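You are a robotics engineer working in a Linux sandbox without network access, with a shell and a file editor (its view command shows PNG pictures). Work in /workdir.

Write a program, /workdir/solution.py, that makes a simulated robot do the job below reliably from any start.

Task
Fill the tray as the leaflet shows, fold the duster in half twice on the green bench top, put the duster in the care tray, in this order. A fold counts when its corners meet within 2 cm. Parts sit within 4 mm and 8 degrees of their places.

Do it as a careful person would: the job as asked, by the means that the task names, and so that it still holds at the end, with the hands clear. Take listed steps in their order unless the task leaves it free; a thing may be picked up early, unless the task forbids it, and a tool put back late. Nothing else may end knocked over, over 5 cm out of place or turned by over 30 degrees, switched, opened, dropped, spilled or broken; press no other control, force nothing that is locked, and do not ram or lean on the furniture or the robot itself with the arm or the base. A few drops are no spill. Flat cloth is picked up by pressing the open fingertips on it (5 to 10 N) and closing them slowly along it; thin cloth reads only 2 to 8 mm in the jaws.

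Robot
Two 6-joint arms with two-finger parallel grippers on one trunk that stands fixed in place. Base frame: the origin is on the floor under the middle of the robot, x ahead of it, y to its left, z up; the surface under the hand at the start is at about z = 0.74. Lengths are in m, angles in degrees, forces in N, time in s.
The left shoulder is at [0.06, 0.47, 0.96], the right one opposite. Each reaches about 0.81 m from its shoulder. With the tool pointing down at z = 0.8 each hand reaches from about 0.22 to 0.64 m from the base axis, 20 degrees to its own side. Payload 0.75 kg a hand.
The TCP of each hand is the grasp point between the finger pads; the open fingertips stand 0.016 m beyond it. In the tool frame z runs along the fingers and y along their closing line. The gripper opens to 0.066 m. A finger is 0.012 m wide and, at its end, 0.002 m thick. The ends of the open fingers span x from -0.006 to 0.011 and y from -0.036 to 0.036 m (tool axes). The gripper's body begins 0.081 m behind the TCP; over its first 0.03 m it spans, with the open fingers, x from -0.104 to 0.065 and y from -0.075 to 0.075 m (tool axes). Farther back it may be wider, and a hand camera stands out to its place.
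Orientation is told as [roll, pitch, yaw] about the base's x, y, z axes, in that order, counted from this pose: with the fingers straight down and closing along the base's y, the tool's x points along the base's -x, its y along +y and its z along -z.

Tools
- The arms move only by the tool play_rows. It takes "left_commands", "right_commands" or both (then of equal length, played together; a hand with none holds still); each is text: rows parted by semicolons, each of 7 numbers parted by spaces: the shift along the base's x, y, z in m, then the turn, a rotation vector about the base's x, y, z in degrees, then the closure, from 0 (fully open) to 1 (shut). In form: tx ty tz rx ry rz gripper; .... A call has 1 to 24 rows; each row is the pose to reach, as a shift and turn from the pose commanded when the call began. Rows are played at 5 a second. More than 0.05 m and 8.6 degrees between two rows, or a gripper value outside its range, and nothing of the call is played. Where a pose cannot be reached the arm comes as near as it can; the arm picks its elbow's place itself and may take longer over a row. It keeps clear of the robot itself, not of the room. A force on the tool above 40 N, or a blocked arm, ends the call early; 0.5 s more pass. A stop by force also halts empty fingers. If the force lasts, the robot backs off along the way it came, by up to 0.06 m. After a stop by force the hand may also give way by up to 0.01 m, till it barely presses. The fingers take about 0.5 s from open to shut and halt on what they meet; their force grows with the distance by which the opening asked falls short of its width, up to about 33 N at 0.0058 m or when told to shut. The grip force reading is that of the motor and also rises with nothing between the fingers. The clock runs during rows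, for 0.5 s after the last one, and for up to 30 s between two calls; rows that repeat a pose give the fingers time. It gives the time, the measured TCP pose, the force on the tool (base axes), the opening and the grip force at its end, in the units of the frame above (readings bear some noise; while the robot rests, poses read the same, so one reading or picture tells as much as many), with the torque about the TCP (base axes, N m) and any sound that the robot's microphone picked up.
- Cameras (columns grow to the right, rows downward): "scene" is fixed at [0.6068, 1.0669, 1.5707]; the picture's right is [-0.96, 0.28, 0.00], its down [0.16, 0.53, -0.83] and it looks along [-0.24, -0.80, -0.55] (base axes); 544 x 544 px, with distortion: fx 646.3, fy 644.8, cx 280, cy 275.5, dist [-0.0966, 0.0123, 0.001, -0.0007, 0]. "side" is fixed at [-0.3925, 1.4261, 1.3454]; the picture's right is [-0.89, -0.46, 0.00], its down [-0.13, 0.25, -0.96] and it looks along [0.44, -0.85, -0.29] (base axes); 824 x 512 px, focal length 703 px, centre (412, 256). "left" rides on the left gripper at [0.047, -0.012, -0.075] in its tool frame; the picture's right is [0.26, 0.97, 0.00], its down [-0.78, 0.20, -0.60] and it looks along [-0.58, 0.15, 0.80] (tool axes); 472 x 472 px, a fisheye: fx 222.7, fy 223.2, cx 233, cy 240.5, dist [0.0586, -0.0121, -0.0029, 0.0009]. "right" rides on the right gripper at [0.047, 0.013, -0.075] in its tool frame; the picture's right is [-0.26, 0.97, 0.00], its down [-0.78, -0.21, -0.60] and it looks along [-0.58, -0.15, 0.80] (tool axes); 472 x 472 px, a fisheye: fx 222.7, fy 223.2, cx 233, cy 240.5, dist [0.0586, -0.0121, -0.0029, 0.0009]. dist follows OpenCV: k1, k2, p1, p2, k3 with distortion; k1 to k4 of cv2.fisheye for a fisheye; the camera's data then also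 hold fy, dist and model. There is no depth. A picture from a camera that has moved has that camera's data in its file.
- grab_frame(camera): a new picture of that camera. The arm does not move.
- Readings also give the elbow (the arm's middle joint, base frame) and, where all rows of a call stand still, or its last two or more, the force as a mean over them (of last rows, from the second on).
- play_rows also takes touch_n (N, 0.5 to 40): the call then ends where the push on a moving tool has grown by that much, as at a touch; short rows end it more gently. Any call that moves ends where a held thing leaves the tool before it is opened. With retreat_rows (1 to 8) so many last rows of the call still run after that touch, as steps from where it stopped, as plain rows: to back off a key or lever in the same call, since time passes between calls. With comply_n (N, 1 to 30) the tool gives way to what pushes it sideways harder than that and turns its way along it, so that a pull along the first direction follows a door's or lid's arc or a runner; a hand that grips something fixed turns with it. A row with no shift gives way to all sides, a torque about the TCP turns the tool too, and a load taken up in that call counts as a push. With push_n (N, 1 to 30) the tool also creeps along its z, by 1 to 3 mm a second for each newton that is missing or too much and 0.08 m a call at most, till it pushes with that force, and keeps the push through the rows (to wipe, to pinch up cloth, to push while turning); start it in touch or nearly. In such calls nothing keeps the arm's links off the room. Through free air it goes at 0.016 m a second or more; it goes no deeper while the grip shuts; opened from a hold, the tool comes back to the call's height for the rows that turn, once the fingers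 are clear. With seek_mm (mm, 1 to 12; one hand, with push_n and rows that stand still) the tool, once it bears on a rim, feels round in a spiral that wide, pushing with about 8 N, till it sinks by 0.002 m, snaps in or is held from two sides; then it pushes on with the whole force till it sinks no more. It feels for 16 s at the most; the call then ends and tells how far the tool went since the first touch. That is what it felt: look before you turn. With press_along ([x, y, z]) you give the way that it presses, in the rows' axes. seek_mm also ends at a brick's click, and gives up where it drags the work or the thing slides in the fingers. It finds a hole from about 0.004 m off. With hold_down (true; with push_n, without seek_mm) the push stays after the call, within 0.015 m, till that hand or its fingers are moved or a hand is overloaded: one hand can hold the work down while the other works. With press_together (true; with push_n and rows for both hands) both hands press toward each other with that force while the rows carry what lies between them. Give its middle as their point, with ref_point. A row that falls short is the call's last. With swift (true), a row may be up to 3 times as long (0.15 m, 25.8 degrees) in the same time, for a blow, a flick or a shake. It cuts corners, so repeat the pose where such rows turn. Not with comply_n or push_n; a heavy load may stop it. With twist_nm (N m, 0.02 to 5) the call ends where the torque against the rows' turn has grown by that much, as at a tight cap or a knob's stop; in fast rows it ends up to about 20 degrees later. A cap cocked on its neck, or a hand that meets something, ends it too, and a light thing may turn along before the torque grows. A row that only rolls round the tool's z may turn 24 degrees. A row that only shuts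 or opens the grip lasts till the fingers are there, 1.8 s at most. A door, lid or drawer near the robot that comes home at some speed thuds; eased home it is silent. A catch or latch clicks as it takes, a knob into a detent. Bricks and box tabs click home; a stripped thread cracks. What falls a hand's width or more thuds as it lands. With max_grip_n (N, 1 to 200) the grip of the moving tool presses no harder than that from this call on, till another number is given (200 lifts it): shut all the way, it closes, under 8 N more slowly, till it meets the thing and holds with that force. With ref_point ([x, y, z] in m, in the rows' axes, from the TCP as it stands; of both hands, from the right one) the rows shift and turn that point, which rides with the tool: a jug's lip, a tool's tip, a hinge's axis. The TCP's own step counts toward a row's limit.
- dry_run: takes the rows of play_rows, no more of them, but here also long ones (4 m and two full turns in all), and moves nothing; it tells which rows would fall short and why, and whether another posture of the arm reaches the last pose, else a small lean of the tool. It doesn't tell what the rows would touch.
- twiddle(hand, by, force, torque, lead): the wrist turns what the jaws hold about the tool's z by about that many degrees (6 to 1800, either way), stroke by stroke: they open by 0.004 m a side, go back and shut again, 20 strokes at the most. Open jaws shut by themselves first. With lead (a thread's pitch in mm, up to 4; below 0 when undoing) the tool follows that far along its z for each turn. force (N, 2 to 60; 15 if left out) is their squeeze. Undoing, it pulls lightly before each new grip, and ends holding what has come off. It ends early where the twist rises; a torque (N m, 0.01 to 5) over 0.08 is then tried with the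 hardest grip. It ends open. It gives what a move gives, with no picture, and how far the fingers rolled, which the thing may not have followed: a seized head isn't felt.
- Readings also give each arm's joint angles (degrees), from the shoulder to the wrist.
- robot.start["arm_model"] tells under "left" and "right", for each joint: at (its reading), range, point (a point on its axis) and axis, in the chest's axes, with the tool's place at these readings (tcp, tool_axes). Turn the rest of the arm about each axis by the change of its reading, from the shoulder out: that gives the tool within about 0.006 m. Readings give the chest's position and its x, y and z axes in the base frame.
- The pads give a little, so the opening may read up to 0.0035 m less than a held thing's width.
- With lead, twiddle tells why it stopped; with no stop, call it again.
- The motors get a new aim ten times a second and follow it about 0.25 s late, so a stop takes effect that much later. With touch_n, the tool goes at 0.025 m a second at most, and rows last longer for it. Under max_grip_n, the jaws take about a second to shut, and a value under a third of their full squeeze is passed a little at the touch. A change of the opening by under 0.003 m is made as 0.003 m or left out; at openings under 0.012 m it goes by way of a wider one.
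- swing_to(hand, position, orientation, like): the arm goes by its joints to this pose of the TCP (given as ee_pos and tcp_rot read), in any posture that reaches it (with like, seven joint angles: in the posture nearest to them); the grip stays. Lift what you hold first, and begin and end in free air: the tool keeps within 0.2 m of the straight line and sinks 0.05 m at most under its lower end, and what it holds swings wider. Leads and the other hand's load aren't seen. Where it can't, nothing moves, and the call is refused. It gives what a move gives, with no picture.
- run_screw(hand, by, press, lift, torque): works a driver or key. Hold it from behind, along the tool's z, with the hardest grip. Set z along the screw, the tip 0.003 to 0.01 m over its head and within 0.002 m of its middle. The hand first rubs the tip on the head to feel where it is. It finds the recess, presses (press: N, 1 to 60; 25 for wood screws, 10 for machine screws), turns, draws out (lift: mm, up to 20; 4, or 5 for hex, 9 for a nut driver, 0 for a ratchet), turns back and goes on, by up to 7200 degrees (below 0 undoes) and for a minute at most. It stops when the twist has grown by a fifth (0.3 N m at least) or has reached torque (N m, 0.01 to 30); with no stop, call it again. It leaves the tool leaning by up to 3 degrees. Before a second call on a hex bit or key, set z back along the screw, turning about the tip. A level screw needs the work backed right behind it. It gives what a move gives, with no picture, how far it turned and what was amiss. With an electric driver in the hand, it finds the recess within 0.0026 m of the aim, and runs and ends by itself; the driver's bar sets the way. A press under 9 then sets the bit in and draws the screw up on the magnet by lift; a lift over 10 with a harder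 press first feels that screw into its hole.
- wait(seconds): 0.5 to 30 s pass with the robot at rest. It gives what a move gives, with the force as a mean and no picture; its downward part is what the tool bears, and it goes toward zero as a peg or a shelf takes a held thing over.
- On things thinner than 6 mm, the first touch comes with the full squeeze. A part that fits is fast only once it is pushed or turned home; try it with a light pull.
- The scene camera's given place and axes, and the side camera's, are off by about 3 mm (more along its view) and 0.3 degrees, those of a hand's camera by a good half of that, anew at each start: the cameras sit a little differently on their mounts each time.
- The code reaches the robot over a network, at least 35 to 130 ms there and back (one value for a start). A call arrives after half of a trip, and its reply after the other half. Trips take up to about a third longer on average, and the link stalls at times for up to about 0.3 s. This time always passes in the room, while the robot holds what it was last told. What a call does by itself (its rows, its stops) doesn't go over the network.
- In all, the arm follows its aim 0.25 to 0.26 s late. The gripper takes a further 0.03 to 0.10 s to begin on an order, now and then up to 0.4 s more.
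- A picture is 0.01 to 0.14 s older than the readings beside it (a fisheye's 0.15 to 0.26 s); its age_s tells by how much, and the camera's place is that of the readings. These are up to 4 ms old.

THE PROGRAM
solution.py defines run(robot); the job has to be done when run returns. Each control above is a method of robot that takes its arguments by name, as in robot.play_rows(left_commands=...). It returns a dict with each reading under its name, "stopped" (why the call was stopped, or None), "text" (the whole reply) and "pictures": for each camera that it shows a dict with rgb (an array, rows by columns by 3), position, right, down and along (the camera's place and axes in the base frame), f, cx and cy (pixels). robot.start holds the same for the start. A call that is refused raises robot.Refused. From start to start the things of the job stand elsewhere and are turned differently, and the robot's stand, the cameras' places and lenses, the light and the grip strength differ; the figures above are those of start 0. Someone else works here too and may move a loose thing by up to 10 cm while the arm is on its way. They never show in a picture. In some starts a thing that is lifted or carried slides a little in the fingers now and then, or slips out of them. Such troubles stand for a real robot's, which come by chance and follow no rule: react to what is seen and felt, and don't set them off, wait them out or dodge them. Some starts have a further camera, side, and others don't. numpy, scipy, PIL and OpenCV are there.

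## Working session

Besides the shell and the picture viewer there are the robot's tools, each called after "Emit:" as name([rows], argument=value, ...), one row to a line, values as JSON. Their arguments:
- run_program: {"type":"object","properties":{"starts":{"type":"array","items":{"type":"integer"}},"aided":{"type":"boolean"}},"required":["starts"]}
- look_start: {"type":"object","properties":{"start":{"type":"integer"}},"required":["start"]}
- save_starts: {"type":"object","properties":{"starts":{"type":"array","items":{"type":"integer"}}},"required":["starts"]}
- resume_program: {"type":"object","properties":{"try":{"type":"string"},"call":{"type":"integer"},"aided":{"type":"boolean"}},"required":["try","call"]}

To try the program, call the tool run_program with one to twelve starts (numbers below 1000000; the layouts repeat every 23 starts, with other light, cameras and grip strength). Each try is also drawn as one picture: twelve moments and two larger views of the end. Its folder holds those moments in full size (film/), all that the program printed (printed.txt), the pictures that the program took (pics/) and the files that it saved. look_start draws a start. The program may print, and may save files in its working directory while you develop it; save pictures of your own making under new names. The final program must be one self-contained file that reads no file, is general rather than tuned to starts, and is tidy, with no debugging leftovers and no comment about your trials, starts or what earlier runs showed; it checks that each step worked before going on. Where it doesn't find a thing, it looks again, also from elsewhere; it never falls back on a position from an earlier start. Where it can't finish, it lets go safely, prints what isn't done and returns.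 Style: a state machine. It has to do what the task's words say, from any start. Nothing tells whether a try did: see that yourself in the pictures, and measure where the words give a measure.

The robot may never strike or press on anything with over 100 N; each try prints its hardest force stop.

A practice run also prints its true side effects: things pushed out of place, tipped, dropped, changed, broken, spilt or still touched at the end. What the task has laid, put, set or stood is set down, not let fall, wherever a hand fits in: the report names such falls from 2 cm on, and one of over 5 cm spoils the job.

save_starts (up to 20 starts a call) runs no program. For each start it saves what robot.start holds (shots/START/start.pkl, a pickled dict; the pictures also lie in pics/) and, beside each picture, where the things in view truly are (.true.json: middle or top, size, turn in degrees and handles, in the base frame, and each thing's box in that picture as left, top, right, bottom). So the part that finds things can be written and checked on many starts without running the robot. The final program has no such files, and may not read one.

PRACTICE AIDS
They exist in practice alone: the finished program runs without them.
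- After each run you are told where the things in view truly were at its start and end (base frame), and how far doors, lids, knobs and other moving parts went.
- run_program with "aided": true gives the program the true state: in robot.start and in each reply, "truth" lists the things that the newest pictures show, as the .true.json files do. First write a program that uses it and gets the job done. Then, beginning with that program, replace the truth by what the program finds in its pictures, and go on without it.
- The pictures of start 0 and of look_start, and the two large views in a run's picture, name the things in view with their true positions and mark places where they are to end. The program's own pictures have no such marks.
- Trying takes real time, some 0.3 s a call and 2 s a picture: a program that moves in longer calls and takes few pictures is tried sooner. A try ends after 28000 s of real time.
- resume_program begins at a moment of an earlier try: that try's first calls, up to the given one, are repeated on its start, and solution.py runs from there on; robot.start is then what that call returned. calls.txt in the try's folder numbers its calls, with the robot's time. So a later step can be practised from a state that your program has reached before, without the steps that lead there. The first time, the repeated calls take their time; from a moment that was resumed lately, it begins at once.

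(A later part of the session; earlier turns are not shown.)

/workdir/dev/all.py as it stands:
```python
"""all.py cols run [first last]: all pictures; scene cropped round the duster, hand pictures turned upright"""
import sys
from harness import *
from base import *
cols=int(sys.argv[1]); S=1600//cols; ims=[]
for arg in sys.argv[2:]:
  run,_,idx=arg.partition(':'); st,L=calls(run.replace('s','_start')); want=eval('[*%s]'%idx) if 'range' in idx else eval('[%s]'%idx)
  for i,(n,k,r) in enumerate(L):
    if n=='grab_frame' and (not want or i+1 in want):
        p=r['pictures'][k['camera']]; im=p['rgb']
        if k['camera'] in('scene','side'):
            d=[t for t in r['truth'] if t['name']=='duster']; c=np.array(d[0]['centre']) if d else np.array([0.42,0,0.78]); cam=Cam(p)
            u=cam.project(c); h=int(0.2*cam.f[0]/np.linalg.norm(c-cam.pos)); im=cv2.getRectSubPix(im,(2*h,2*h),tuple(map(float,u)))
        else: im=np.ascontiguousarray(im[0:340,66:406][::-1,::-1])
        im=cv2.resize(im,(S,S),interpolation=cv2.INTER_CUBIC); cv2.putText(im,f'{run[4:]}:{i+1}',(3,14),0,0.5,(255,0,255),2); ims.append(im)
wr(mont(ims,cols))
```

```bash
cd /workdir && cat src/s5_cloth.py src/s9_main.py
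```

```text
class Folding:
    """Spreads the duster, folds it and puts it into the tray.

    For a fold the hands pinch the middles of two opposite sides and lift, so that the halves hang together."""

    # For each fold: how far inside its sides the hands pinch, and how far they lean to make room for each other.
    INSET, LEAN = (0.014, 0.012), (15, 30)

    def __init__(self, body, site):
        self.body, self.site, self.hands = body, site, Handling(body)
        self.left, self.right = body.arms
        self.outline = self.spot = self.front = None
        self.plan = None          # what the next state is to work on
        self.folds = 0
        self.crease = 0.0         # the heading that the last fold faces
        self.ironings = 0
        self.random = np.random.default_rng(0)

    @property
    def place(self):
        """The middle of the spot where the duster is spread."""
        tray = apply(self.site.tray.frame, np.array([[1, 1, 0], [-1, 1, 0]]) * np.r_[TRAY.HALF, 0])
        return at((self.front + 0.03 + SIDE / 2, max(0.0, tray[:, 1].max() + SIDE / 2 + 0.04)))

    def both(self):
        return zip(self.body.arms, (1, -1))

    @staticmethod
    def leaning(arm, pos, yaw, least=0):
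        """The fingertips at pos, leaning away from the shoulder as far as the reach asks."""
        poses = [over(pos, yaw, lean, arm.azimuth(pos)) for lean in range(least, 81, 2)]
        return next((hand for hand in poses if arm.stretch(hand) < arm.LONGEST - 0.005), poses[-1])

    @staticmethod
    def level(arm, pos, closing):
        """A pose with both fingertips on the bench at pos and the closing line near a heading; None if out of reach."""
        azimuth = arm.azimuth(pos)
        side = wrap(closing - 90 - azimuth, 180)
        for share in (1, 0.8, 0.6, 0.4, 0.2, 0):
            for lean in range(0, int(25 + 20 * (1 - share * abs(side) / 90)), 2):
                hand = over(pos, azimuth + share * side, lean)
                if arm.reaches(hand) and arm.reaches(shifted(hand, UP * 0.06)):
                    return hand
        return None

    def look(self):
        """Looks the duster over from above with both hands, till its whole outline and the bench's edge are known."""
        body, pictures, spot = self.body, [], self.spot
        if spot is None:
            seen = self.site.CELLS[self.site.yellow]
            spot = np.median(seen, axis=0) if len(seen) else (0.45, 0.1)
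        for attempt, yaw in enumerate((80, 50, 85, 20, 80)):
            middle = at((np.clip(spot[0], 0.32, 0.52), np.clip(spot[1], -0.3, 0.3)), 0.26)
            body.go({arm: [raised(arm.pose, 0.12), (self.leaning(arm, middle + [0, 0.12 * side, 0], -yaw * side, 16), FULL_OPEN)]
                     for arm, side in self.both()}, rest=2)
            pictures += [body.picture(arm) for arm in body.arms]
            self.outline = outline = Outline(pictures)
            self.front = self.front or outline.front()
            if not outline.found:
                spot = (0.42, 0.25 * (-1) ** attempt)
            elif len(outline.unseen):
                spot = (outline.middle + outline.unseen.mean(axis=0)) / 2
            elif self.front is None:
                spot = (0.32, 0.1)
            else:
                break
        if not outline.found or self.front is None:
            raise Setback("the duster was not found on the bench")
        self.spot = outline.middle
        return outline

    def spread(self):
        """Looks how the duster lies and chooses the next step to get it flat."""
        self.folds = 0
        outline = self.look()
        if outline.misfit(SIDE, SIDE) < 0.025 and outline.area > 0.85 * SIDE ** 2:
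            cuts = np.array([outline.gap(corner) for corner in outline.corners])
            if 0.007 < cuts.max() < 0.04 and self.ironings < 0:
                self.plan = outline.corners[cuts.argmax()]
                return State.IRON
            facing = np.array([heading(side) - 90 for side in np.roll(outline.corners, -1, axis=0) - outline.corners])
            if outline.stray < 0.012 and outline.misfit(SIDE, SIDE) < 0.014:
                return self.bring(wrap(-facing[0], 90), 15) or State.FOLD
            best = np.argmin(cuts + np.roll(cuts, -1) + 0.00003 * np.abs(wrap(facing)))
            if self.bring(wrap(-facing[best]), 30):
                return State.SLIDE
        return self.choose_tips(outline)

    def bring(self, turned, slack):
        """Plans a slide, if the duster has to be turned by more than the slack or lies off its place."""
        self.plan = np.clip(turned, -100, 100)
        return State.SLIDE if abs(turned) > slack or dist(self.outline.middle, self.place) > 0.05 else None

    def choose_tips(self, outline):
        """Plans to take two neighbouring corners if the outline shows such, else a single tip."""
        left, right = self.body.arms
        tips = [tip for tip in outline.tips() if tip.pos[0] > self.front + 0.005]
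        chance = {tip: (tip.odds + 0.05) * self.random.uniform(0.7, 1) for tip in tips}
        best, self.plan = 0.02, None
        for a, b in ((a, b) for a in tips for b in tips if a.pos[1] > b.pos[1] - 0.03 and outline.area > 0.3 * SIDE ** 2):
            score = chance[a] * chance[b] * np.interp(dist(a.pos, b.pos) / SIDE, [0.6, 0.9, 1.03, 1.08], [0.3, 1, 1, 0], 0)
            way = np.sign(np.cross(a.pos - b.pos, outline.middle - b.pos)[2])
            hands = {}
            for arm, tip, sign in ((left, a, way), (right, b, -way)):
                edge = tip.inward + 45 * sign
                hands[arm] = self.level(arm, tip.pos + 0.029 * along(edge) + 0.011 * along(edge - 90 * sign), edge)
            if all(hand is not None for hand in hands.values()) and score * (0.8 + 0.2 * way) > best:
                best, self.plan = score * (0.8 + 0.2 * way), (hands, {left: a.inward, right: b.inward}, way)
        if self.plan:
            return State.HANG
        singles = [(chance[tip] * (tilt(hand) - 80), arm, hand) for arm in self.body.arms for tip in tips
                   for hand in [self.level(arm, tip.pos + 0.026 * along(tip.inward), tip.inward)] if hand is not None]
        if not singles:
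            raise Setback("the duster is out of reach")
        self.plan = max(singles, key=lambda single: single[0])[1:]
        return State.DRAG

    def take(self, hands, opening):
        for arm in self.body.arms:
            if arm not in hands:
                self.body.park(arm)
        self.body.go({arm: [raised(arm.pose, 0.12), (shifted(hand, UP * 0.09), opening)] for arm, hand in hands.items()})
        self.hands.pinch(hands, opening)

    def drag(self):
        """Lets the duster hang from one tip and draws it out along the bench."""
        arm, hand = self.plan
        self.take({arm: hand}, 0.04)
        side, self.spot = np.sign(arm.shoulder[1]), self.place
        course = [(-0.13, 0.42), (-0.13, 0.42), (-0.13, 0.38), (-0.06, 0.23), (0.06, 0.09), (0.2, 0.02)]
        spots = [at(self.spot + [-0.03, side * y, 0], height) for y, height in course]
        self.hands.carry({arm: [self.leaning(arm, fingertips(arm) + UP * 0.2, heading(hand[:3, 1]) - 90)]
                          + [self.leaning(arm, spot, arm.azimuth(spot)) for spot in spots]}, step=0.03)
        self.hands.release([arm])
        return State.SPREAD

    def hang(self):
        """Lets the duster hang from two corners and lays it out with the same face up, away from the robot (way 1) or toward it."""
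        (hands, inward, way), arms = self.plan, self.body.arms
        self.take(hands, 0.04)
        self.spot, self.ironings = self.place, 0
        across = fingertips(self.left) - fingertips(self.right)
        start, span, turned = fingertips(self.right) + across / 2, dist(across[:2], 0), wrap(90 - heading(across))
        first = {arm: arm.azimuth(arm.pos) + wrap(heading(arm.pose[:3, 1]) - 90 - arm.azimuth(arm.pos)) for arm in arms}
        last = {arm: side * np.clip(side * (first[arm] + wrap(-side * (90 + 45 * way) - inward[arm])), -80, 15) for arm, side in self.both()}

        def paths(course):
            return {arm: [self.leaning(arm, middle + side * span / 2 * along(90 - turned * (1 - share)), first[arm] + share * (last[arm] - first[arm]))
                          for middle, share in course] for arm, side in self.both()}

        if way > 0:
            course = [(-0.03, 0.33), (-0.03, 0.215), (0.08, 0.195), (0.2, 0.09), (0.27, 0.03), (0.305, 0.008)]
        else:
            course = [(0.335, 0.33), (0.325, 0.29), (0.26, 0.215), (0.15, 0.1), (0.075, 0.03), (0.04, 0.008)]
        top, *spots = (at((self.front + x, self.spot[1]), height) for x, height in course)
        self.hands.carry(paths([(start + UP * 0.12, 0)] + [(at(start, 0.26) * (1 - s) + top * s, s) for s in (0.25, 0.5, 0.75, 1)]), step=0.03)
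        span = self.hands.stretch(SIDE - 0.075)
        lay = paths([(spot, 1) for spot in spots])
        for arm in arms:
            flat = self.level(arm, apply(lay[arm][-1], FINGERTIPS[:3, 3]), last[arm] + 90)
            if flat is not None and dist(offset(flat, lay[arm][-1])[3:], 0) < 45:
                lay[arm][-1] = flat
        self.hands.carry(lay, step=0.025)
        self.hands.level(arms, 6)
        self.hands.stroke(arms, FULL_OPEN, 6, {arm: np.array([0, 0.025 * side, 0]) for arm, side in self.both()})
        self.hands.lift(arms, 0.06)
        return State.SPREAD

    def iron(self):
        """Strokes a crumpled corner flat."""
        self.ironings += 1
        corner, middle = self.plan, self.outline.middle
        out = unit(corner - middle)
        arm = self.left if corner[1] > middle[1] else self.right
        anchor = self.body.other(arm)
        held = middle - 0.03 * out + [0, 0.07 * np.sign(anchor.shoulder[1]), 0]
        start, end = corner - 0.085 * out, corner + 0.012 * out
        hands = self.level(anchor, held, anchor.azimuth(held) + 90), self.level(arm, end, arm.azimuth(end) + 90)
        if any(hand is None for hand in hands):
            self.plan = 0.0
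            return State.SLIDE
        self.hands.iron(anchor, hands[0], arm, shifted(hands[1], start - end), end - start)
        return State.SPREAD

    def slide(self):
        """Turns the lying duster and takes it to its place."""
        middle = self.outline.middle
        arm = self.left if middle[1] > -0.03 else self.right
        self.body.park(self.body.other(arm))
        self.spot, self.crease = self.place + [0.01, 0, 0], self.crease + self.plan
        self.hands.slide(arm, middle, self.spot, self.plan)
        return State.REVIEW if self.folds else State.SPREAD

    def aim(self):
        """Has each hand look closely at its side of the duster, and gives the poses for the pinch."""
        body, inset, lean = self.body, self.INSET[self.folds], self.LEAN[self.folds]
        sides = {arm: self.outline.side(90 * side) for arm, side in self.both()}
        body.go({arm: [over((a + b) / 2 + UP * 0.13, heading(b - a) + 90, lean - 5)] for arm, (a, b) in sides.items()}, rest=2)
        close = {arm: Outline([body.picture(arm)]) for arm in body.arms}
        frames = {arm: close[arm].measure(*sides[arm]) if close[arm].found else None for arm in body.arms}
        if any(frame is None for frame in frames.values()):
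            return None
        if self.folds:
            breadth = apply(inverse(frames[self.left]), frames[self.right][:3, 3])[1]
            frames[self.right] = frames[self.left] @ pose([0, breadth, 0], turn(UP * 180))
        return {arm: over(apply(frame, [0, inset, 0]), heading(frame[:3, 1]), lean) for arm, frame in frames.items()}

    def fold(self):
        """Lifts the duster by its middle line and draws it up over the bench's edge, which lays both halves the same way."""
        arms, lean, hands = self.body.arms, self.LEAN[self.folds], self.aim()
        if hands is None:
            return State.REVIEW if self.folds else State.SPREAD
        self.hands.pinch(hands, FULL_OPEN)
        most = SIDE / 2 ** self.folds - 2 * self.INSET[self.folds] + 0.006
        span = dist(fingertips(self.left), fingertips(self.right))
        self.hands.carry({arm: [shifted(arm.pose, UP * 0.12)] for arm in arms})

        def paths(course):
            return {arm: [pose(at((self.front + x, self.place[1] + side * span / 2), height), turn([0, trail, 0])) @ over(np.zeros(3), -90 * side, lean)
                          for x, height, trail in course] for arm, side in self.both()}

        self.hands.carry(paths([(0.1, 0.16, 0), (-0.03, 0.16, 10)]), step=0.025)
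        span = self.hands.stretch(most)
        self.hands.carry(paths([(-0.03, 0.075, 15), (0.03, 0.07, 25), (0.09, 0.05, 35), (0.15, 0.02, 35), (0.18, 0.008, 35), (0.19, 0.003, 35)]), step=0.018)
        self.hands.release(arms, 0.022, np.array([1.3, 0, 0]))
        self.folds, self.crease, self.spot = self.folds + 1, 0.0, at((self.front + 0.14, self.place[1]))
        return State.REVIEW

    def review(self):
        """Looks whether the last fold is good, and what comes next."""
        outline = self.look()
        if outline.misfit(SIDE / self.folds, SIDE / 2) > 0.03:
            return State.SPREAD
        if self.folds == 2:
            return State.STOW
        start, end = outline.side(self.crease)
        self.crease = heading(end - start) - 90
        return self.bring(wrap(-90 - self.crease), 14) or State.FOLD

    def stow(self):
        """Takes the folded duster by its closed corner, which ties all layers, and draws it into the tray."""
        body, site, arm = self.body, self.site, self.right
        body.park(self.left)
        body.travel(arm, tool(apply(site.tray.frame, [0, 0, 0.22]), 0, 5))
        site.look(arm, hunt=True)
        corner = self.outline.side(self.crease)[0]
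        inward = unit(self.outline.middle - corner)
        yaw = heading(inward) - 90
        self.take({arm: over(corner + 0.028 * inward, yaw, 15)}, 0.05)
        course = [(-0.078, 0.205, 0.075), (-0.078, 0.145, 0.075), (-0.043, 0.075, 0.06), (-0.008, 0.005, 0.04), (0.017, -0.045, 0.02), (0.027, -0.06, 0.008)]
        self.hands.carry({arm: [over(fingertips(arm) + UP * 0.035, yaw, 15)] + [site.tray.frame @ over(spot, 35, 15) for spot in course]}, step=0.018)
        self.hands.release([arm], 0.03)
        return State.CONFIRM

    def confirm(self):
        self.body.travel(self.right, tool(apply(self.site.tray.frame, [0, 0, 0.2]), 0, 0))
        self.body.picture(self.right)
        return State.DONE

    def recover(self):
        """After a setback: lays down what the hands hold, clears them, and starts from a new look."""
        body = self.body
        holding = [arm for arm in body.arms if self.hands.holds(arm) and arm.aim_width == 0]
        if holding:
            middle = np.mean([fingertips(arm) for arm in holding], axis=0)
            body.move({arm: [raised(arm.pose, 0.1), shifted(arm.pose, self.place + UP * 0.1 - middle), shifted(arm.pose, self.place + UP * 0.03 - middle)]
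                       for arm in holding}, step=0.03)
        body.grip({arm: FULL_OPEN for arm in body.arms}, rest=2)
        body.move({arm: [raised(arm.pose, 0.15)] for arm in body.arms}, step=0.025)
        return State.REVIEW if self.folds else State.SPREAD


# ---------------------------------------------------------------- the state machine

class Job:
    SETBACKS = 5

    def __init__(self, robot):
        self.body = Body(robot)
        self.site = Site(self.body)
        self.filling = filling = Filling(self.body, self.site)
        self.folding = folding = Folding(self.body, self.site)
        self.handlers = {State.SURVEY: filling.survey, State.CHOOSE: filling.choose, State.SEARCH: filling.search,
                         State.PICK: filling.pick, State.RELAY: filling.relay, State.INSERT: filling.insert,
                         State.CHECK: filling.check, State.SPREAD: folding.spread, State.DRAG: folding.drag,
                         State.HANG: folding.hang, State.IRON: folding.iron, State.SLIDE: folding.slide,
                         State.FOLD: folding.fold, State.REVIEW: folding.review, State.STOW: folding.stow,
                         State.CONFIRM: folding.confirm}

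    def run(self):
        state, setbacks, steps = State.SURVEY, 0, 0
        while state is not State.DONE and setbacks < self.SETBACKS and steps < 60:
            steps += 1
            try:
                state = self.handlers[state]()
            except Setback as setback:
                setbacks += 1
                print(f"{state.name.lower()}: {str(setback)[:90]}")
                state = self.handlers[state].__self__.recover()


def run(robot):
    Job(robot).run()
```

```bash
cd /workdir && cat dev/e21.py dev/e22.py dev/e23.py dev/cy.py dev/ev.py
```

```text
from cy import *
from rs import resume
def T(job,tag): job.body.call('grab_frame',camera='scene'); dus(tag); log('      ',*[fingertips(a)*1e3 for a in job.body.arms],gaps(corners()))
def second(job,w=0.04,rim=0.009,inset=(0.014,0.014),pin=False):
    f=job.folding; b=job.body; H=f.hands; L,R=arms=b.arms; F=f.front; lean=30
    cl,cr=f.outline.side(180); u=along(heading(cr-cl)+90); v=np.cross(UP,u); yaw=heading(u)
    guess={L:cl,R:cr}
    b.go({a:[over(guess[a]+0.05*u+UP*0.09,yaw-90*s,lean)] for a,s in f.both()},rest=2)
    c={a:Outline([b.picture(a)]).corner(guess[a],u,-s*v) for a,s in f.both()}; log('corners',c[L]*1e3,c[R]*1e3)
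    hands={a:over(c[a]+(rim+w/2)*u-s*v*i,yaw-90*s,lean) for (a,s),i in zip(f.both(),inset)}
    H.pinch(hands,w); span=dist(fingertips(L),fingertips(R)); y=f.place[1]
    def paths(course): return {a:[pose(at((F+x,y+s*span/2),z),turn([0,t,0]))@over(np.zeros(3),-90*s,lean) for x,z,t in course] for a,s in f.both()}
    H.carry(paths([(0.08,0.12,0),(0.08,0.28,0)]),step=0.03); span=H.stretch(span+0.006)
    H.carry(paths([(-0.03,0.28,0),(-0.03,0.19,0),(0.04,0.185,0),(0.12,0.15,0),(0.2,0.1,0),(0.215,0.09,0)]),step=0.025); T(job,'drawn')
    H.carry(paths([(0.16,0.105,0),(0.115,0.085,0)]),step=0.015); T(job,'back')
    u,v=along(0),along(90)
    c={a:Outline([b.picture(a)]).corner(at((F+0.05,y+s*(span/2+0.014))),u,-s*v) for a,s in f.both()}; log('lower',*[q if q is None else q*1e3 for q in c.values()])
    goal={L:c[L]+(rim+0.002)*u-v*inset[0]}; goal[R]=c[R]+(rim+0.002)*u; goal[R][1]=goal[L][1]-span
    H.carry({a:[over(goal[a]+[dx,0,z],-90*s,lean) for dx,z in((0.025,0.05),(0.006,0.022))] for a,s in f.both()},step=0.012)
    for z in (0.012,0.005):
        b.shift({a:[(goal[a]+UP*z-fingertips(a))*k for k in(0.5,1,1)] for a in arms})
    log('goal',goal[L]*1e3,goal[R]*1e3); T(job,'placed'); [b.picture(a) for a in arms]
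    if pin:
        H.level(arms,4); H.stroke(arms,w+0.005,4,{a:u*w/2 for a in arms}); H.lift(arms,0.06)
    else: H.release(arms,0.016)
    f.folds,f.crease,f.spot=2,0.0,at((F+0.12,y)); f.review()
def start(robot,run):
    job=resume(robot,run); spies(job); job.site.tray=Mark(TRAY,pickle.load(open(f'/workdir/runs/{run}/tray.pkl','rb'))); job.site.look=lambda *a,**k:None
    f=job.folding; f.spot=at((0.42,0)); return job
def run(robot):
    job=start(robot,'049_start2'); f=job.folding; f.folds=1; f.look(); second(job); f.stow(); f.confirm()
from e21 import *
import os
def variant(): return int(os.path.basename(os.getcwd())[:3])-int(open('/workdir/dev/first').read())
def slack_pinch(job,hands,w,give=0.005):
    H=job.folding.hands; b=job.body; L,R=b.arms
    H.press(hands,w); H.stroke(hands,0,10); span=dist(fingertips(L),fingertips(R)); e=unit(fingertips(R)-fingertips(L))*give
    b.shift({L:[UP*0.012+e,UP*0.03+e,UP*0.05+e],R:[UP*0.012-e,UP*0.03-e,UP*0.05-e]}); T(job,'pinched %.1f %.1f span %.0f'%(L.width*1e3,R.width*1e3,span*1e3)); return span-give*1.5
def drape(job,w,inset):
    f=job.folding; b=job.body; H=f.hands; L,R=arms=b.arms; lean=30; f.INSET=(0.014,inset)
    span=slack_pinch(job,f.aim(),w); H.carry({a:[shifted(a.pose,UP*0.1)] for a in arms}); T(job,'up')
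    def paths(course): return {a:[pose(at((f.front+x,f.place[1]+s*span/2),z),turn([0,t,0]))@over(np.zeros(3),-90*s,lean) for x,z,t in course] for a,s in f.both()}
    H.carry(paths([(0.1,0.16,0),(-0.03,0.16,10)]),step=0.025); T(job,'gap'); log(R.force-L.force)
    H.carry(paths([(-0.03,0.075,15),(0.03,0.07,25),(0.09,0.05,35),(0.15,0.02,35),(0.18,0.008,35),(0.19,0.003,35)]),step=0.018); T(job,'laid'); log(R.force-L.force)
    H.release(arms,0.022,np.array([1.3,0,0])); f.folds,f.crease,f.spot=2,0.0,at((f.front+0.14,f.place[1])); f.review()
def second(job,w=0.04,rim=0.009,inset=(0.016,0.014),pin=False):
    f=job.folding; b=job.body; H=f.hands; L,R=arms=b.arms; F=f.front; lean=30
    cl,cr=f.outline.side(180); u=along(heading(cr-cl)+90); v=np.cross(UP,u); yaw=heading(u)
    guess={L:cl,R:cr}
    b.go({a:[over(guess[a]+0.05*u+UP*0.09,yaw-90*s,lean)] for a,s in f.both()},rest=2)
    c={a:Outline([b.picture(a)]).corner(guess[a],u,-s*v) for a,s in f.both()}; log('corners',c[L]*1e3,c[R]*1e3)
    span=slack_pinch(job,{a:over(c[a]+(rim+w/2)*u-s*v*i,yaw-90*s,lean) for (a,s),i in zip(f.both(),inset)},w); y=f.place[1]
    def paths(course): return {a:[pose(at((F+x,y+s*span/2),z),turn([0,t,0]))@over(np.zeros(3),-90*s,lean) for x,z,t in course] for a,s in f.both()}
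    H.carry(paths([(0.08,0.12,0),(0.08,0.28,0)]),step=0.03); T(job,'up'); log(R.force-L.force)
    H.carry(paths([(-0.03,0.28,0),(-0.03,0.19,0),(0.04,0.185,0),(0.12,0.15,0),(0.22,0.1,0),(0.255,0.09,0)]),step=0.025); T(job,'drawn')
    H.carry(paths([(0.19,0.105,0),(0.135,0.085,0)]),step=0.015); T(job,'back')
    u,v=along(0),along(90)
    c={a:Outline([b.picture(a)]).corner(at((F+0.05,y+s*(span/2+0.014))),u,-s*v) for a,s in f.both()}; log('lower',*[q if q is None else q*1e3 for q in c.values()])
    goal={L:c[L]+(rim+0.006)*u-v*inset[0]}; goal[R]=c[R]+(rim+0.006)*u; goal[R][1]=goal[L][1]-span
    H.carry({a:[over(goal[a]+[dx,0,z],-90*s,lean) for dx,z in((0.03,0.04),(0.012,0.018))] for a,s in f.both()},step=0.012)
    for z in (0.01,0.005):
        b.shift({a:[(goal[a]+UP*z-fingertips(a))*k for k in(0.5,1,1)] for a in arms})
    log('goal',goal[L]*1e3,goal[R]*1e3); T(job,'placed'); [b.picture(a) for a in arms]
    if pin:
        H.level(arms,4); H.stroke(arms,w+0.005,4,{a:u*w/2 for a in arms}); H.lift(arms,0.06)
    else: H.release(arms,0.016)
    f.folds,f.crease,f.spot=2,0.0,at((F+0.12,y)); f.review()
def run(robot):
    job=start(robot,'049_start2'); f=job.folding; f.folds=1; f.look(); v=variant()
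    [lambda:drape(job,0.066,0.016),lambda:drape(job,0.044,0.016),lambda:second(job)][v]()
from e22 import *
def drape(job,w,inset,leans,give=0.004,push=10):
    f=job.folding; b=job.body; H=f.hands; L,R=arms=b.arms; f.INSET=(0.014,0.0); lean=dict(zip(arms,leans)); hands=f.aim()
    for a,i in zip(arms,inset):
        yaw=heading(hands[a][:3,1])-90; hands[a]=over(apply(hands[a],FINGERTIPS[:3,3])+i*along(yaw),yaw,lean[a])
    H.press(hands,w,push); b.picture(L); H.stroke(hands,0,push); span=dist(fingertips(L),fingertips(R)); e=unit(fingertips(R)-fingertips(L))*give
    b.shift({L:[UP*0.012+e,UP*0.03+e,UP*0.05+e],R:[UP*0.012-e,UP*0.03-e,UP*0.05-e]}); T(job,'pinched %.1f %.1f span %.0f'%(L.width*1e3,R.width*1e3,span*1e3)); b.picture(L)
    H.carry({a:[shifted(a.pose,UP*0.1)] for a in arms})
    def paths(course): return {a:[pose(at((f.front+x,f.place[1]+s*span/2),z),turn([0,t,0]))@over(np.zeros(3),-90*s,lean[a]) for x,z,t in course] for a,s in f.both()}
    H.carry(paths([(0.1,0.16,0),(-0.03,0.16,10)]),step=0.025); T(job,'gap'); log(R.force-L.force); b.picture(L)
    H.carry(paths([(-0.03,0.075,15),(0.03,0.07,25),(0.09,0.05,30),(0.15,0.02,30),(0.18,0.008,30),(0.19,0.003,30)]),step=0.018); T(job,'laid')
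    H.release(arms,0.022,np.array([1.3,0,0])); f.folds,f.crease,f.spot=2,0.0,at((f.front+0.14,f.place[1])); f.review()
def run(robot):
    job=start(robot,'049_start2'); f=job.folding; f.folds=1; f.look(); v=variant()
    [lambda:drape(job,0.066,(0.03,0.016),(22,36)),lambda:drape(job,0.066,(0.03,0.016),(22,36),push=20),lambda:drape(job,0.05,(0.03,0.016),(22,36),push=14)][v]()
"""the cloth pipeline with a log; parts cleared away with the truth"""
from cx import *
import pickle,os
def gaps(c): 
    if c is None: return '-'
    return ' '.join('%d%d:%.0f'%(i,j,dist(c[i],c[j])*1e3) for i in range(4) for j in range(i) if dist(c[i],c[j])<0.1)
def spies(job):
    def say(s,o,*a):
        dus('look')
        return 'area %.2f stray %.0f fit %.0f cuts %s front %.0f quad %s GAPS %s'%(o.area/SIDE**2,o.stray*1000,1000*o.misfit(SIDE/max(s.folds,1),SIDE/(2 if s.folds else 1)),np.array([o.gap(c) for c in o.corners])*1e3,s.front*1e3,(o.corners[:,:2]*1000).round().ravel(),gaps(corners()))
    spy(Folding,'look',say)
    def pin(s,r,hands,*a,**k):
        dus('pinched',job,'scene')
        if len(hands)==2 and job.folding.outline.area>0 and a[0]>0.06: [job.body.picture(x) for x in hands]
        return ' '.join('%s %.1f %s'%(x.side,x.width*1000,fingertips(x)*1e3) for x in hands)
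    spy(Handling,'pinch',pin)
    def st(s,r,*a):
        dus('hanging',job,'scene'); L,R=job.body.arms; return 'span %.0f pull %.1f %s %s'%(r*1e3,(R.force-L.force)[1],fingertips(L)*1e3,fingertips(R)*1e3)
    spy(Handling,'stretch',st)
    spy(Folding,'aim',lambda s,r:r and ' '.join('%s %.1f'%(apply(h,FINGERTIPS[:3,3])*1e3,heading(h[:3,1])-90) for h in r.values()))
    spy(Folding,'choose_tips',lambda s,r,o:'way %d '%s.plan[2]+' '.join('%s%.0f/%.0f'%(h[:2,3]*1e3,heading(h[:3,1])-90,180-tilt(h)) for h in s.plan[0].values()) if r is State.HANG else '%s %s'%(s.plan[0].side,s.plan[1][:2,3]*1e3))
    def conf(s,r): dus('end',job,'scene'); return 'GAPS '+gaps(corners())
    spy(Folding,'confirm',conf)
    l0=Handling.level
    def level(s,arms,push):
        if len(arms)==2 and all(a.width>0.06 for a in arms): [job.body.picture(a) for a in arms]; log('   touch',*[fingertips(a)*1e3 for a in arms])
        return l0(s,arms,push)
    Handling.level=level
def go(job,state,n=40,until=()):
    for _ in range(n):
        try: state=job.handlers[state]()
        except Setback as e: state=job.folding.recover()
        if state is State.DONE or state in until: break
    log('END',state)
def clear(job):
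    b=job.body; job.body.call('grab_frame',camera='scene')
    T=[t for t in ev.REC.start['truth']+ev.REC.truth if t['name'] in NAME]; P=[]
    for t in T:
        if all(dist(t['centre'],u['centre'])>0.01 for u in P): P.append(t)
    for k,t in enumerate(sorted(P,key=lambda t:-t['foot_top_z'][1])):
        p=at(t['centre'],NAME[t['name']].grip-0.018); arm=b.left if p[1]>-0.03 else b.right; b.park(b.other(arm)); s=np.sign(arm.shoulder[1])
        h=job.folding.leaning(arm,p,arm.azimuth(p))
        b.move({arm:[raised(arm.pose,0.14),(raised(h,0.13),FULL_OPEN),h]},step=0.049,rest=1); b.grip({arm:0})
        b.move({arm:[raised(h,0.15),tool([0.3+0.05*k,0.75*s,0.88]),tool([0.3+0.05*k,0.75*s,0.8])]},step=0.049); b.grip({arm:FULL_OPEN},rest=0)
    job.site.parts=[]
def save(job): pickle.dump({a.side:(a.errors,a.camera_shift) for a in job.body.arms},open('cal.pkl','wb')); pickle.dump(job.site.tray.frame,open('tray.pkl','wb'))
def run(robot):
    job=prepare(robot); job.handlers[State.SURVEY](); save(job); clear(job); spies(job); go(job,State.SPREAD,24)
"""runs the real program, with a log (log.txt) of states and stops"""
import sol
from sol import *
from harness import *
np.set_printoptions(precision=1,suppress=True,linewidth=200)
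K=np.r_[[1e3]*3,1,1,1]
LOG=None
def log(*a): print('%d %.0f'%(REC.n,REC.clock),*a,file=LOG,flush=True)
def spy(cls,name,say):
    f=getattr(cls,name)
    def g(self,*a,**k):
        r=f(self,*a,**k); t=say(self,r,*a,**k)
        if t: log('  ',name,t)
        return r
    setattr(cls,name,g)
def prepare(robot):
    global LOG,REC
    LOG=open('log.txt','w'); REC=Rec(robot); job=Job(REC)
    def hook(n,k,r):
        if r.get('stopped'): log('     stop',r['stopped'][:110])
        if 'seek_mm' in k: log('     seek',[v for q,v in r.items() if 'went' in q])
    REC.hook=hook
    for s,h in list(job.handlers.items()):
        def g(s=s,h=h):
            log(s.name)
            try: return getattr(h.__self__,h.__name__)() if hasattr(h,'__self__') else h()
            except Setback as e: log('SETBACK',str(e)[:150]); raise
        job.handlers[s]=g
    spy(Body,'come_down',lambda s,r,arm,T,**k:str(offset(T,arm.pose)*K))
    spy(Site,'see_load',lambda s,r,p:str(offset(tool([0,0,0]),inverse(s.load.frame))*K))
    spy(Filling,'choose',lambda s,r:r is State.PICK and '%s %s %s yaw %.0f lean %.0f %s'%(s.part.name,s.arm.side,s.mark.pos[:2]*1000,heading(s.grasp[:3,1])-90,180-tilt(s.grasp),s.direct))
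    spy(Filling,'survey',lambda s,r:' '.join('%s%s%.2f'%(m.shape.name[:2],m.pos[:2]*1000,m.quality) for m in s.site.parts+[s.site.tray]))
    def rel(s,r,width):
        return None
    f0=Body.shift
    def shift(self,steps,**o):
        r=f0(self,steps,**o); st=job.site
        if 'touch_n' in o and st.load and st.tray_seen is not None: log('   in pocket',apply(inverse(st.tray_seen@TRAY.seat(st.filled)),st.load.pose[:3,3])*1000)
        return r
    Body.shift=shift
    spy(Filling,'is_seated',lambda s,r,*a:str(r))
    return job
def run(robot):
    job=prepare(robot); job.run(); log('END',job.site.filled,time.process_time())
```

```bash
cd /workdir && cat dev/full.py | head -30; python3 dev/full.py 4 054s2:13,20,24,28 056s2:14,18,22; cat runs/054_start2/log.txt | cut -c1-220
```

```text
"""full.py cols run:n,n -> whole hand pictures (upright), scene crops"""
import sys
s=open('/workdir/dev/all.py').read().replace('im[0:340,66:406]','im[0:472,0:472]'); exec(s)
3 430   TRUE look ('(256 61 749) (543 81 742) (542 85 741) (253 57 741)', 0.49, 0.755)
3 430    look area 0.51 stray 7 fit 11 cuts [2.4637 4.3089 9.9802 5.2967] front 234 quad [273. -79. 570. -65. 557.  88. 260.  61.] GAPS 21:4 30:9
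6 432    aim [408.9327  75.8995 740.    ] -84.9 [422.064  -70.2838 740.    ] -264.9
9 439    come_down [ 0.0133  0.2942 -1.1113  0.2806 -0.0204  0.0552]
11 444    come_down [ 0.4164 -0.1104  1.0318 -0.2216  0.0421  0.0117]
14 446    touch [411.7057  45.5086 744.818 ] [422.254  -53.2875 744.6409]
23 463   TRUE pinched 2.7 2.7 span 92 ('(285 53 748) (498 86 742) (500 90 741) (278 46 741)', 0.38, 0.794)
23 463        [405.7912  46.7886 767.5821] [421.3578 -53.2901 769.6126] 21:5 30:12
27 467   TRUE gap ('(205 75 794) (212 67 799) (209 74 794) (208 57 772)', 0.07, 0.935)
27 467        [207.3865  42.1285 911.8229] [209.4358 -42.4347 911.8552] 10:12 20:4 21:9 30:29 31:29 32:28
27 467 [-0.1  4.5 -1.6]
30 472   TRUE laid ('(297 83 747) (305 80 742) (303 82 743) (277 64 741)', 0.24, 0.774)
30 472        [418.7677  43.8904 752.4287] [417.8779 -46.7838 748.0865] 10:10 20:7 21:3 30:28 31:32 32:32
35 479   TRUE look ('(296 82 750) (304 80 741) (303 82 743) (277 63 741)', 0.26, 0.759)
35 479    look area 0.27 stray 16 fit 26 cuts [ 2.9372  7.2486  5.6192 19.4052] front 234 quad [297. -69. 447. -69. 451.  77. 281.  80.] GAPS 10:12 20:10 21:3 30:28 31:32 32:32
```

View /workdir/dev/a.png

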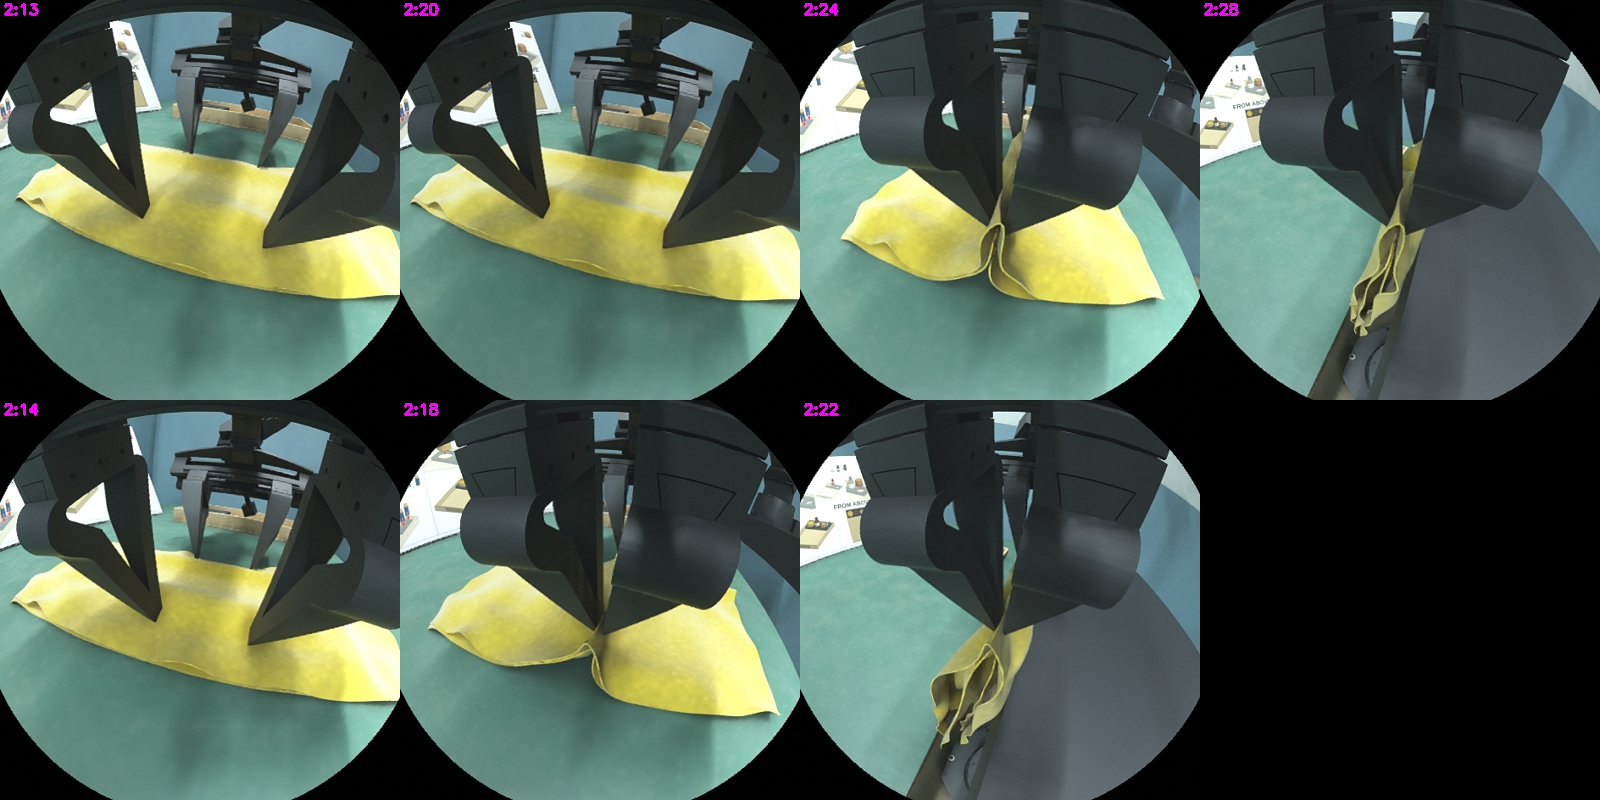

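```bash
cd /workdir && ls dev | tr '\n' ' '; echo; for f in dev/e[0-9]*.py; do echo "$f: $(head -1 $f | cut -c1-150)"; done; cat runs/053_start2/log.txt | cut -c1-230; cat dev/cx.py | head -40; cat dev/harness.py dev/rs.py
```

```text
__pycache__ a.png all.py b.png base.py build.sh cl.py crop.py cx.py cy.py data.py e1.py e10.py e11.py e12.py e13.py e14.py e15.py e16.py e17.py e18.py e19.py e2.py e20.py e21.py e22.py e23.py e3.py e4.py e5.py e6.py e7.py e8.py e9.py ed.py ev.py exp_c1.py exp_c2.py exp_c3.py exp_cal.py exp_f1.py exp_p1.py first fit0.pkl fit0.py fit1.py fit2.py full.py harness.py lg.sh looks.pkl m0.png m1.png m2.png m3.png mock.py montage.py p1.py pins.py pv.py replay.py rs.py sh.py show.py sm.py sol.py t1.py t10.py t11.py t12.py t13.py t14.py t15.py t16.py t17.py t18.py t19.py t2.py t20.py t21.py t22.py t23.py t24.py t25.py t26.py t27.py t28.py t3.py t4.py t5.py t6.py t7.py t8.py t9.py theta.pkl tones.pkl tones2.pkl tops.py trayviews.pkl use.sh zoom.py 
dev/e1.py: from rs import *
dev/e10.py: from rs import *
dev/e11.py: from e10 import *
dev/e12.py: from rs import *
dev/e13.py: from e12 import *
dev/e14.py: from e12 import *
dev/e15.py: from rs import *
dev/e16.py: from rs import *
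dev/e17.py: from e16 import *
dev/e18.py: from e17 import *
dev/e19.py: from e18 import square,G
dev/e2.py: from rs import *
dev/e20.py: from cy import *
dev/e21.py: from cy import *
dev/e22.py: from e21 import *
dev/e23.py: from e22 import *
dev/e3.py: from rs import *
dev/e4.py: from rs import *
dev/e5.py: from rs import *
dev/e6.py: from rs import *
dev/e7.py: from e6 import *
dev/e8.py: from e6 import *
dev/e9.py: from e6 import *
3 430   TRUE look ('(256 61 749) (543 81 742) (542 85 741) (253 57 741)', 0.49, 0.755)
3 430    look area 0.52 stray 7 fit 11 cuts [ 2.4267  4.334  10.3133  5.527 ] front 234 quad [273. -79. 570. -65. 557.  88. 260.  61.] GAPS 21:4 30:9
6 433 corners [260.9825  55.7721 740.    ] [272.1159 -75.7533 740.    ]
9 440    come_down [-0.0653  0.1126  0.2356  0.1068  0.4549  0.0258]
11 445    come_down [ 0.4998 -0.2114  0.5422 -0.0756 -0.2195 -0.277 ]
15 451      stop stopped in row 5 (left hand): the held thing left the tool; the commanded pose is now the measured one
18 454   TRUE pinched 3.2 3.0 span 87 ('(276 54 764) (522 82 742) (521 85 741) (276 50 755)', 0.43, 0.792)
18 454        [294.3249  35.5706 777.4541] [302.476  -53.3092 774.5961] 21:3 30:10
20 457   TRUE up ('(304 58 1006) (321 42 772) (319 42 762) (303 54 997)', 0.07, 1.036)
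20 457        [ 322.0321   38.7957 1019.7151] [ 325.2448  -39.6804 1018.9832] 21:10 30:10
20 457 [  0.4 -12.   -2.1]
22 462   TRUE drawn ('(461 55 824) (285 64 744) (280 61 745) (460 51 816)', 0.33, 0.856)
22 462        [479.1947  37.1848 836.8501] [478.406  -35.7312 838.798 ] 21:6 30:9
24 465   TRUE back ('(353 60 804) (285 64 744) (280 61 745) (353 56 794)', 0.26, 0.832)
24 465        [370.3537  40.9532 816.9576] [368.6366 -41.95   814.9858] 10:91 20:94 21:6 30:11 31:85 32:88
26 465 lower [283.6759  62.6447 740.    ] [280.2469 -83.4023 740.    ]
29 470 goal [298.6759  46.6447 740.    ] [295.2469 -32.4539 740.    ]
30 470   TRUE placed ('(279 64 741) (277 58 740) (272 54 741) (276 50 742)', 0.24, 0.765)
30 470        [300.0012  46.012  748.2804] [295.166  -32.5554 746.4415] 10:6 20:12 21:6 30:14 31:8 32:6
37 476   TRUE look ('(268 71 741) (274 61 741) (270 58 741) (269 51 742)', 0.25, 0.765)
37 476    look area 0.26 stray 7 fit 13 cuts [5.2387 5.0441 4.9399 4.0573] front 234 quad [270. -86. 409. -89. 416.  65. 274.  71.] GAPS 10:12 20:13 21:5 30:20 31:11 32:7
"""cloth experiments: survey, parts cleared away with the truth"""
import ev, traceback
from ev import *
from data import NAME
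def corners():
    d=ev.REC.thing('duster'); return np.array(d[0]['own_corners']) if d else None
def dus(tag,job=None,cam=None):
    if cam: job.body.call('grab_frame',camera=cam)
    d=ev.REC.thing('duster')
    log('  TRUE',tag,d and (' '.join('(%d %d %d)'%tuple(x) for x in corners()*1000),d[0]['lies_open'],d[0]['top_z']))
def clear(job):
    b=job.body; job.body.call('grab_frame',camera='scene')
    T=[t for t in ev.REC.start['truth']+ev.REC.truth if t['name'] in NAME]; P=[]
    for t in T:
        if all(dist(t['centre'],u['centre'])>0.01 for u in P): P.append(t)
    for k,t in enumerate(sorted(P,key=lambda t:-t['foot_top_z'][1])):
        p=at(t['centre'],NAME[t['name']].grip-0.005); arm=b.left if p[1]>-0.03 else b.right; b.park(b.other(arm)); s=np.sign(arm.shoulder[1])
        h=job.folding.leaning(arm,p,arm.azimuth(p))
        b.move({arm:[raised(arm.pose,0.14),(raised(h,0.13),FULL_OPEN),h]},step=0.049,rest=1); b.grip({arm:0})
        b.move({arm:[raised(h,0.15),tool([0.3+0.05*k,0.75*s,0.88]),tool([0.3+0.05*k,0.75*s,0.8])]},step=0.049); b.grip({arm:FULL_OPEN},rest=0)
    job.site.parts=[]
def begin(robot):
    job=prepare(robot); job.handlers[State.SURVEY](); clear(job); log('place',job.folding.place*1000)
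    def say(s,o,*a):
        c,st=o.quad(); dus('look')
        return 'area %.2f stray %.0f quad %s'%(o.area/SIDE**2,st*1000,(c[:,:2]*1000).ravel())
    spy(Folding,'look',say)
    spy(Folding,'pinch',lambda s,r,arm,*a,**k:'%s %.1f'%(arm.side,arm.width*1000))
    spy(Folding,'spread',lambda s,r:' '.join('%s%s'%(a.side,h[:2,3]*1000) for a,h in s.grasps.items()))
    return job
def flatten(job,n=14):
    state=State.SPREAD
    for _ in range(n):
        try: state=job.handlers[state]()
        except Setback as e:
            job.folding.release(job.body.arms); state=State.SPREAD
        if state is State.FOLD: return True
def crumple(job):
    f=job.folding; b=job.body; r=f.random; o=f.outline
    for _ in range(200):
import pickle, numpy as np, time, glob
class Rec:
    """wraps the robot, records all calls"""
    def __init__(s,robot):
        s._r=robot; s.start=robot.start; s.Refused=robot.Refused; s.truth=robot.start.get('truth'); s.f=open('calls.pkl','wb'); s.n=0; s.clock=robot.start.get('clock',0)
        pickle.dump(robot.start,s.f); s.hook=None
    def __getattr__(s,name):
        def f(**kw):
            r=getattr(s._r,name)(**kw); s.n+=1; s.last=r; s.clock=r.get('clock',s.clock)
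            if r.get('truth') is not None: s.truth=r['truth']
            pickle.dump((name,kw,r),s.f); s.f.flush()
            if s.hook: s.hook(name,kw,r)
            return r
        return f
    def thing(s,n): return [t for t in s.truth if t['name']==n]
def calls(run):
    f=open(glob.glob(f'/workdir/runs/{run}/calls.pkl')[0],'rb'); st=pickle.load(f); L=[]
    try:
        while True: L.append(pickle.load(f))
    except EOFError: pass
    return st,L
"""resumed experiments: the calibration comes from the earlier try"""
from cx import *
import pickle
def resume(robot,run):
    st=calls(run)[0]
    for k in ('arm_model','chest position','chest axes'): robot.start.setdefault(k,st[k])
    job=prepare(robot)
    for h,(e,c) in pickle.load(open(f'/workdir/runs/{run}/cal.pkl','rb')).items():
        a=getattr(job.body,h); a.errors,a.camera_shift=e,c
    return job
class X:
    def __init__(s,robot,run):
        s.job=resume(robot,run); s.b=s.job.body; s.f=s.job.folding; s.L,s.R=s.b.left,s.b.right
    def tr(s,t): dus(t,s.job,'scene'); return corners()
    def tip(s,arm): return apply(arm.pose,[0.0035,0,TIP])
    def pinch(s,arm,h,w,push=8):
        b=s.b; h=h@pose([-0.0035,0,0])
        b.go({arm:[raised(arm.pose,0.08),(shifted(h,UP*0.04),w)]},rest=1)
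        b.come_down(arm,shifted(h,UP*0.014),within=0.0015,tries=3)
        b.shift({arm:[-UP*d for d in np.arange(0.005,0.04,0.005)]},touch_n=4); t0=s.tip(arm); s.even(arm,push)
        for _ in range(3):
            if not b.play({arm:[(arm.reading,x) for x in np.r_[np.arange(arm.width-0.005,0.002,-0.005),0,0]]},push_n=push,press_along=[0,0,-1]): break
        log('pinch',arm.side,'%.1f'%(arm.width*1e3),'aim',apply(h,[0.0035,0,TIP])*1e3,'touch',t0*1e3,'end',s.tip(arm)*1e3)
    def even(s,arm,push):
        b=s.b; out=[]; roll=lambda: np.degrees(np.arcsin(arm.pose[2,1])); step=-roll()
        for _ in range(8):
            ax=unit(np.cross(arm.pose[:3,1],UP))
            b.shift({arm:[np.r_[0,0,0,ax*step]]*3},push_n=push,press_along=[0,0,-1],ref_point=list(arm.pose[:3,2]*TIP))
            u=-(arm.torque@ax)/(max(arm.force[2],3)*(arm.width/2+0.003)); out.append('%.2f:%.2f'%(roll(),u))
            if arm.force[2]<push-2.5: step=0; continue
            if abs(u)<0.4: break
            step=-np.sign(u)*max(0.3,np.sign(u)*roll())
        log('even',*out)
    def hand(s,arm,p,yaw,lean,toward):
        for l in range(int(lean),80,2):
            h=tool(p,yaw,l,toward)@pose([-0.0035,0,-TIP])
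            if arm.reaches(h): break
        return h
    def peek(s,arm,p,d=0.25):
        s.b.go({arm:[raised(arm.pose,0.08),(s.f.view(arm,at(p),d,arm.azimuth(p)),FULL_OPEN)]},rest=2); s.b.picture(arm)
def gaps(c): return ' '.join('%d%d:%.0f'%(i,j,dist(c[i],c[j])*1e3) for i in range(4) for j in range(i) if dist(c[i],c[j])<0.1)
```

```bash
cd /workdir && ls runs/053_start2/pics | tr '\n' ' '; python3 dev/full.py 4 053s2:5,6,25,26,31,32,36,37
```

```text
280_right.json 280_right.png 282_left.json 282_left.png 283_right.json 283_right.png 285_left.json 285_left.png 286_right.json 286_right.png 299_scene.json 299_scene.png 301_scene.json 301_scene.png 303_scene.json 303_scene.png 305_scene.json 305_scene.png 306_left.json 306_left.png 307_right.json 307_right.png 311_scene.json 311_scene.png 312_left.json 312_left.png 313_right.json 313_right.png 317_left.json 317_left.png 318_right.json 318_right.png 
```

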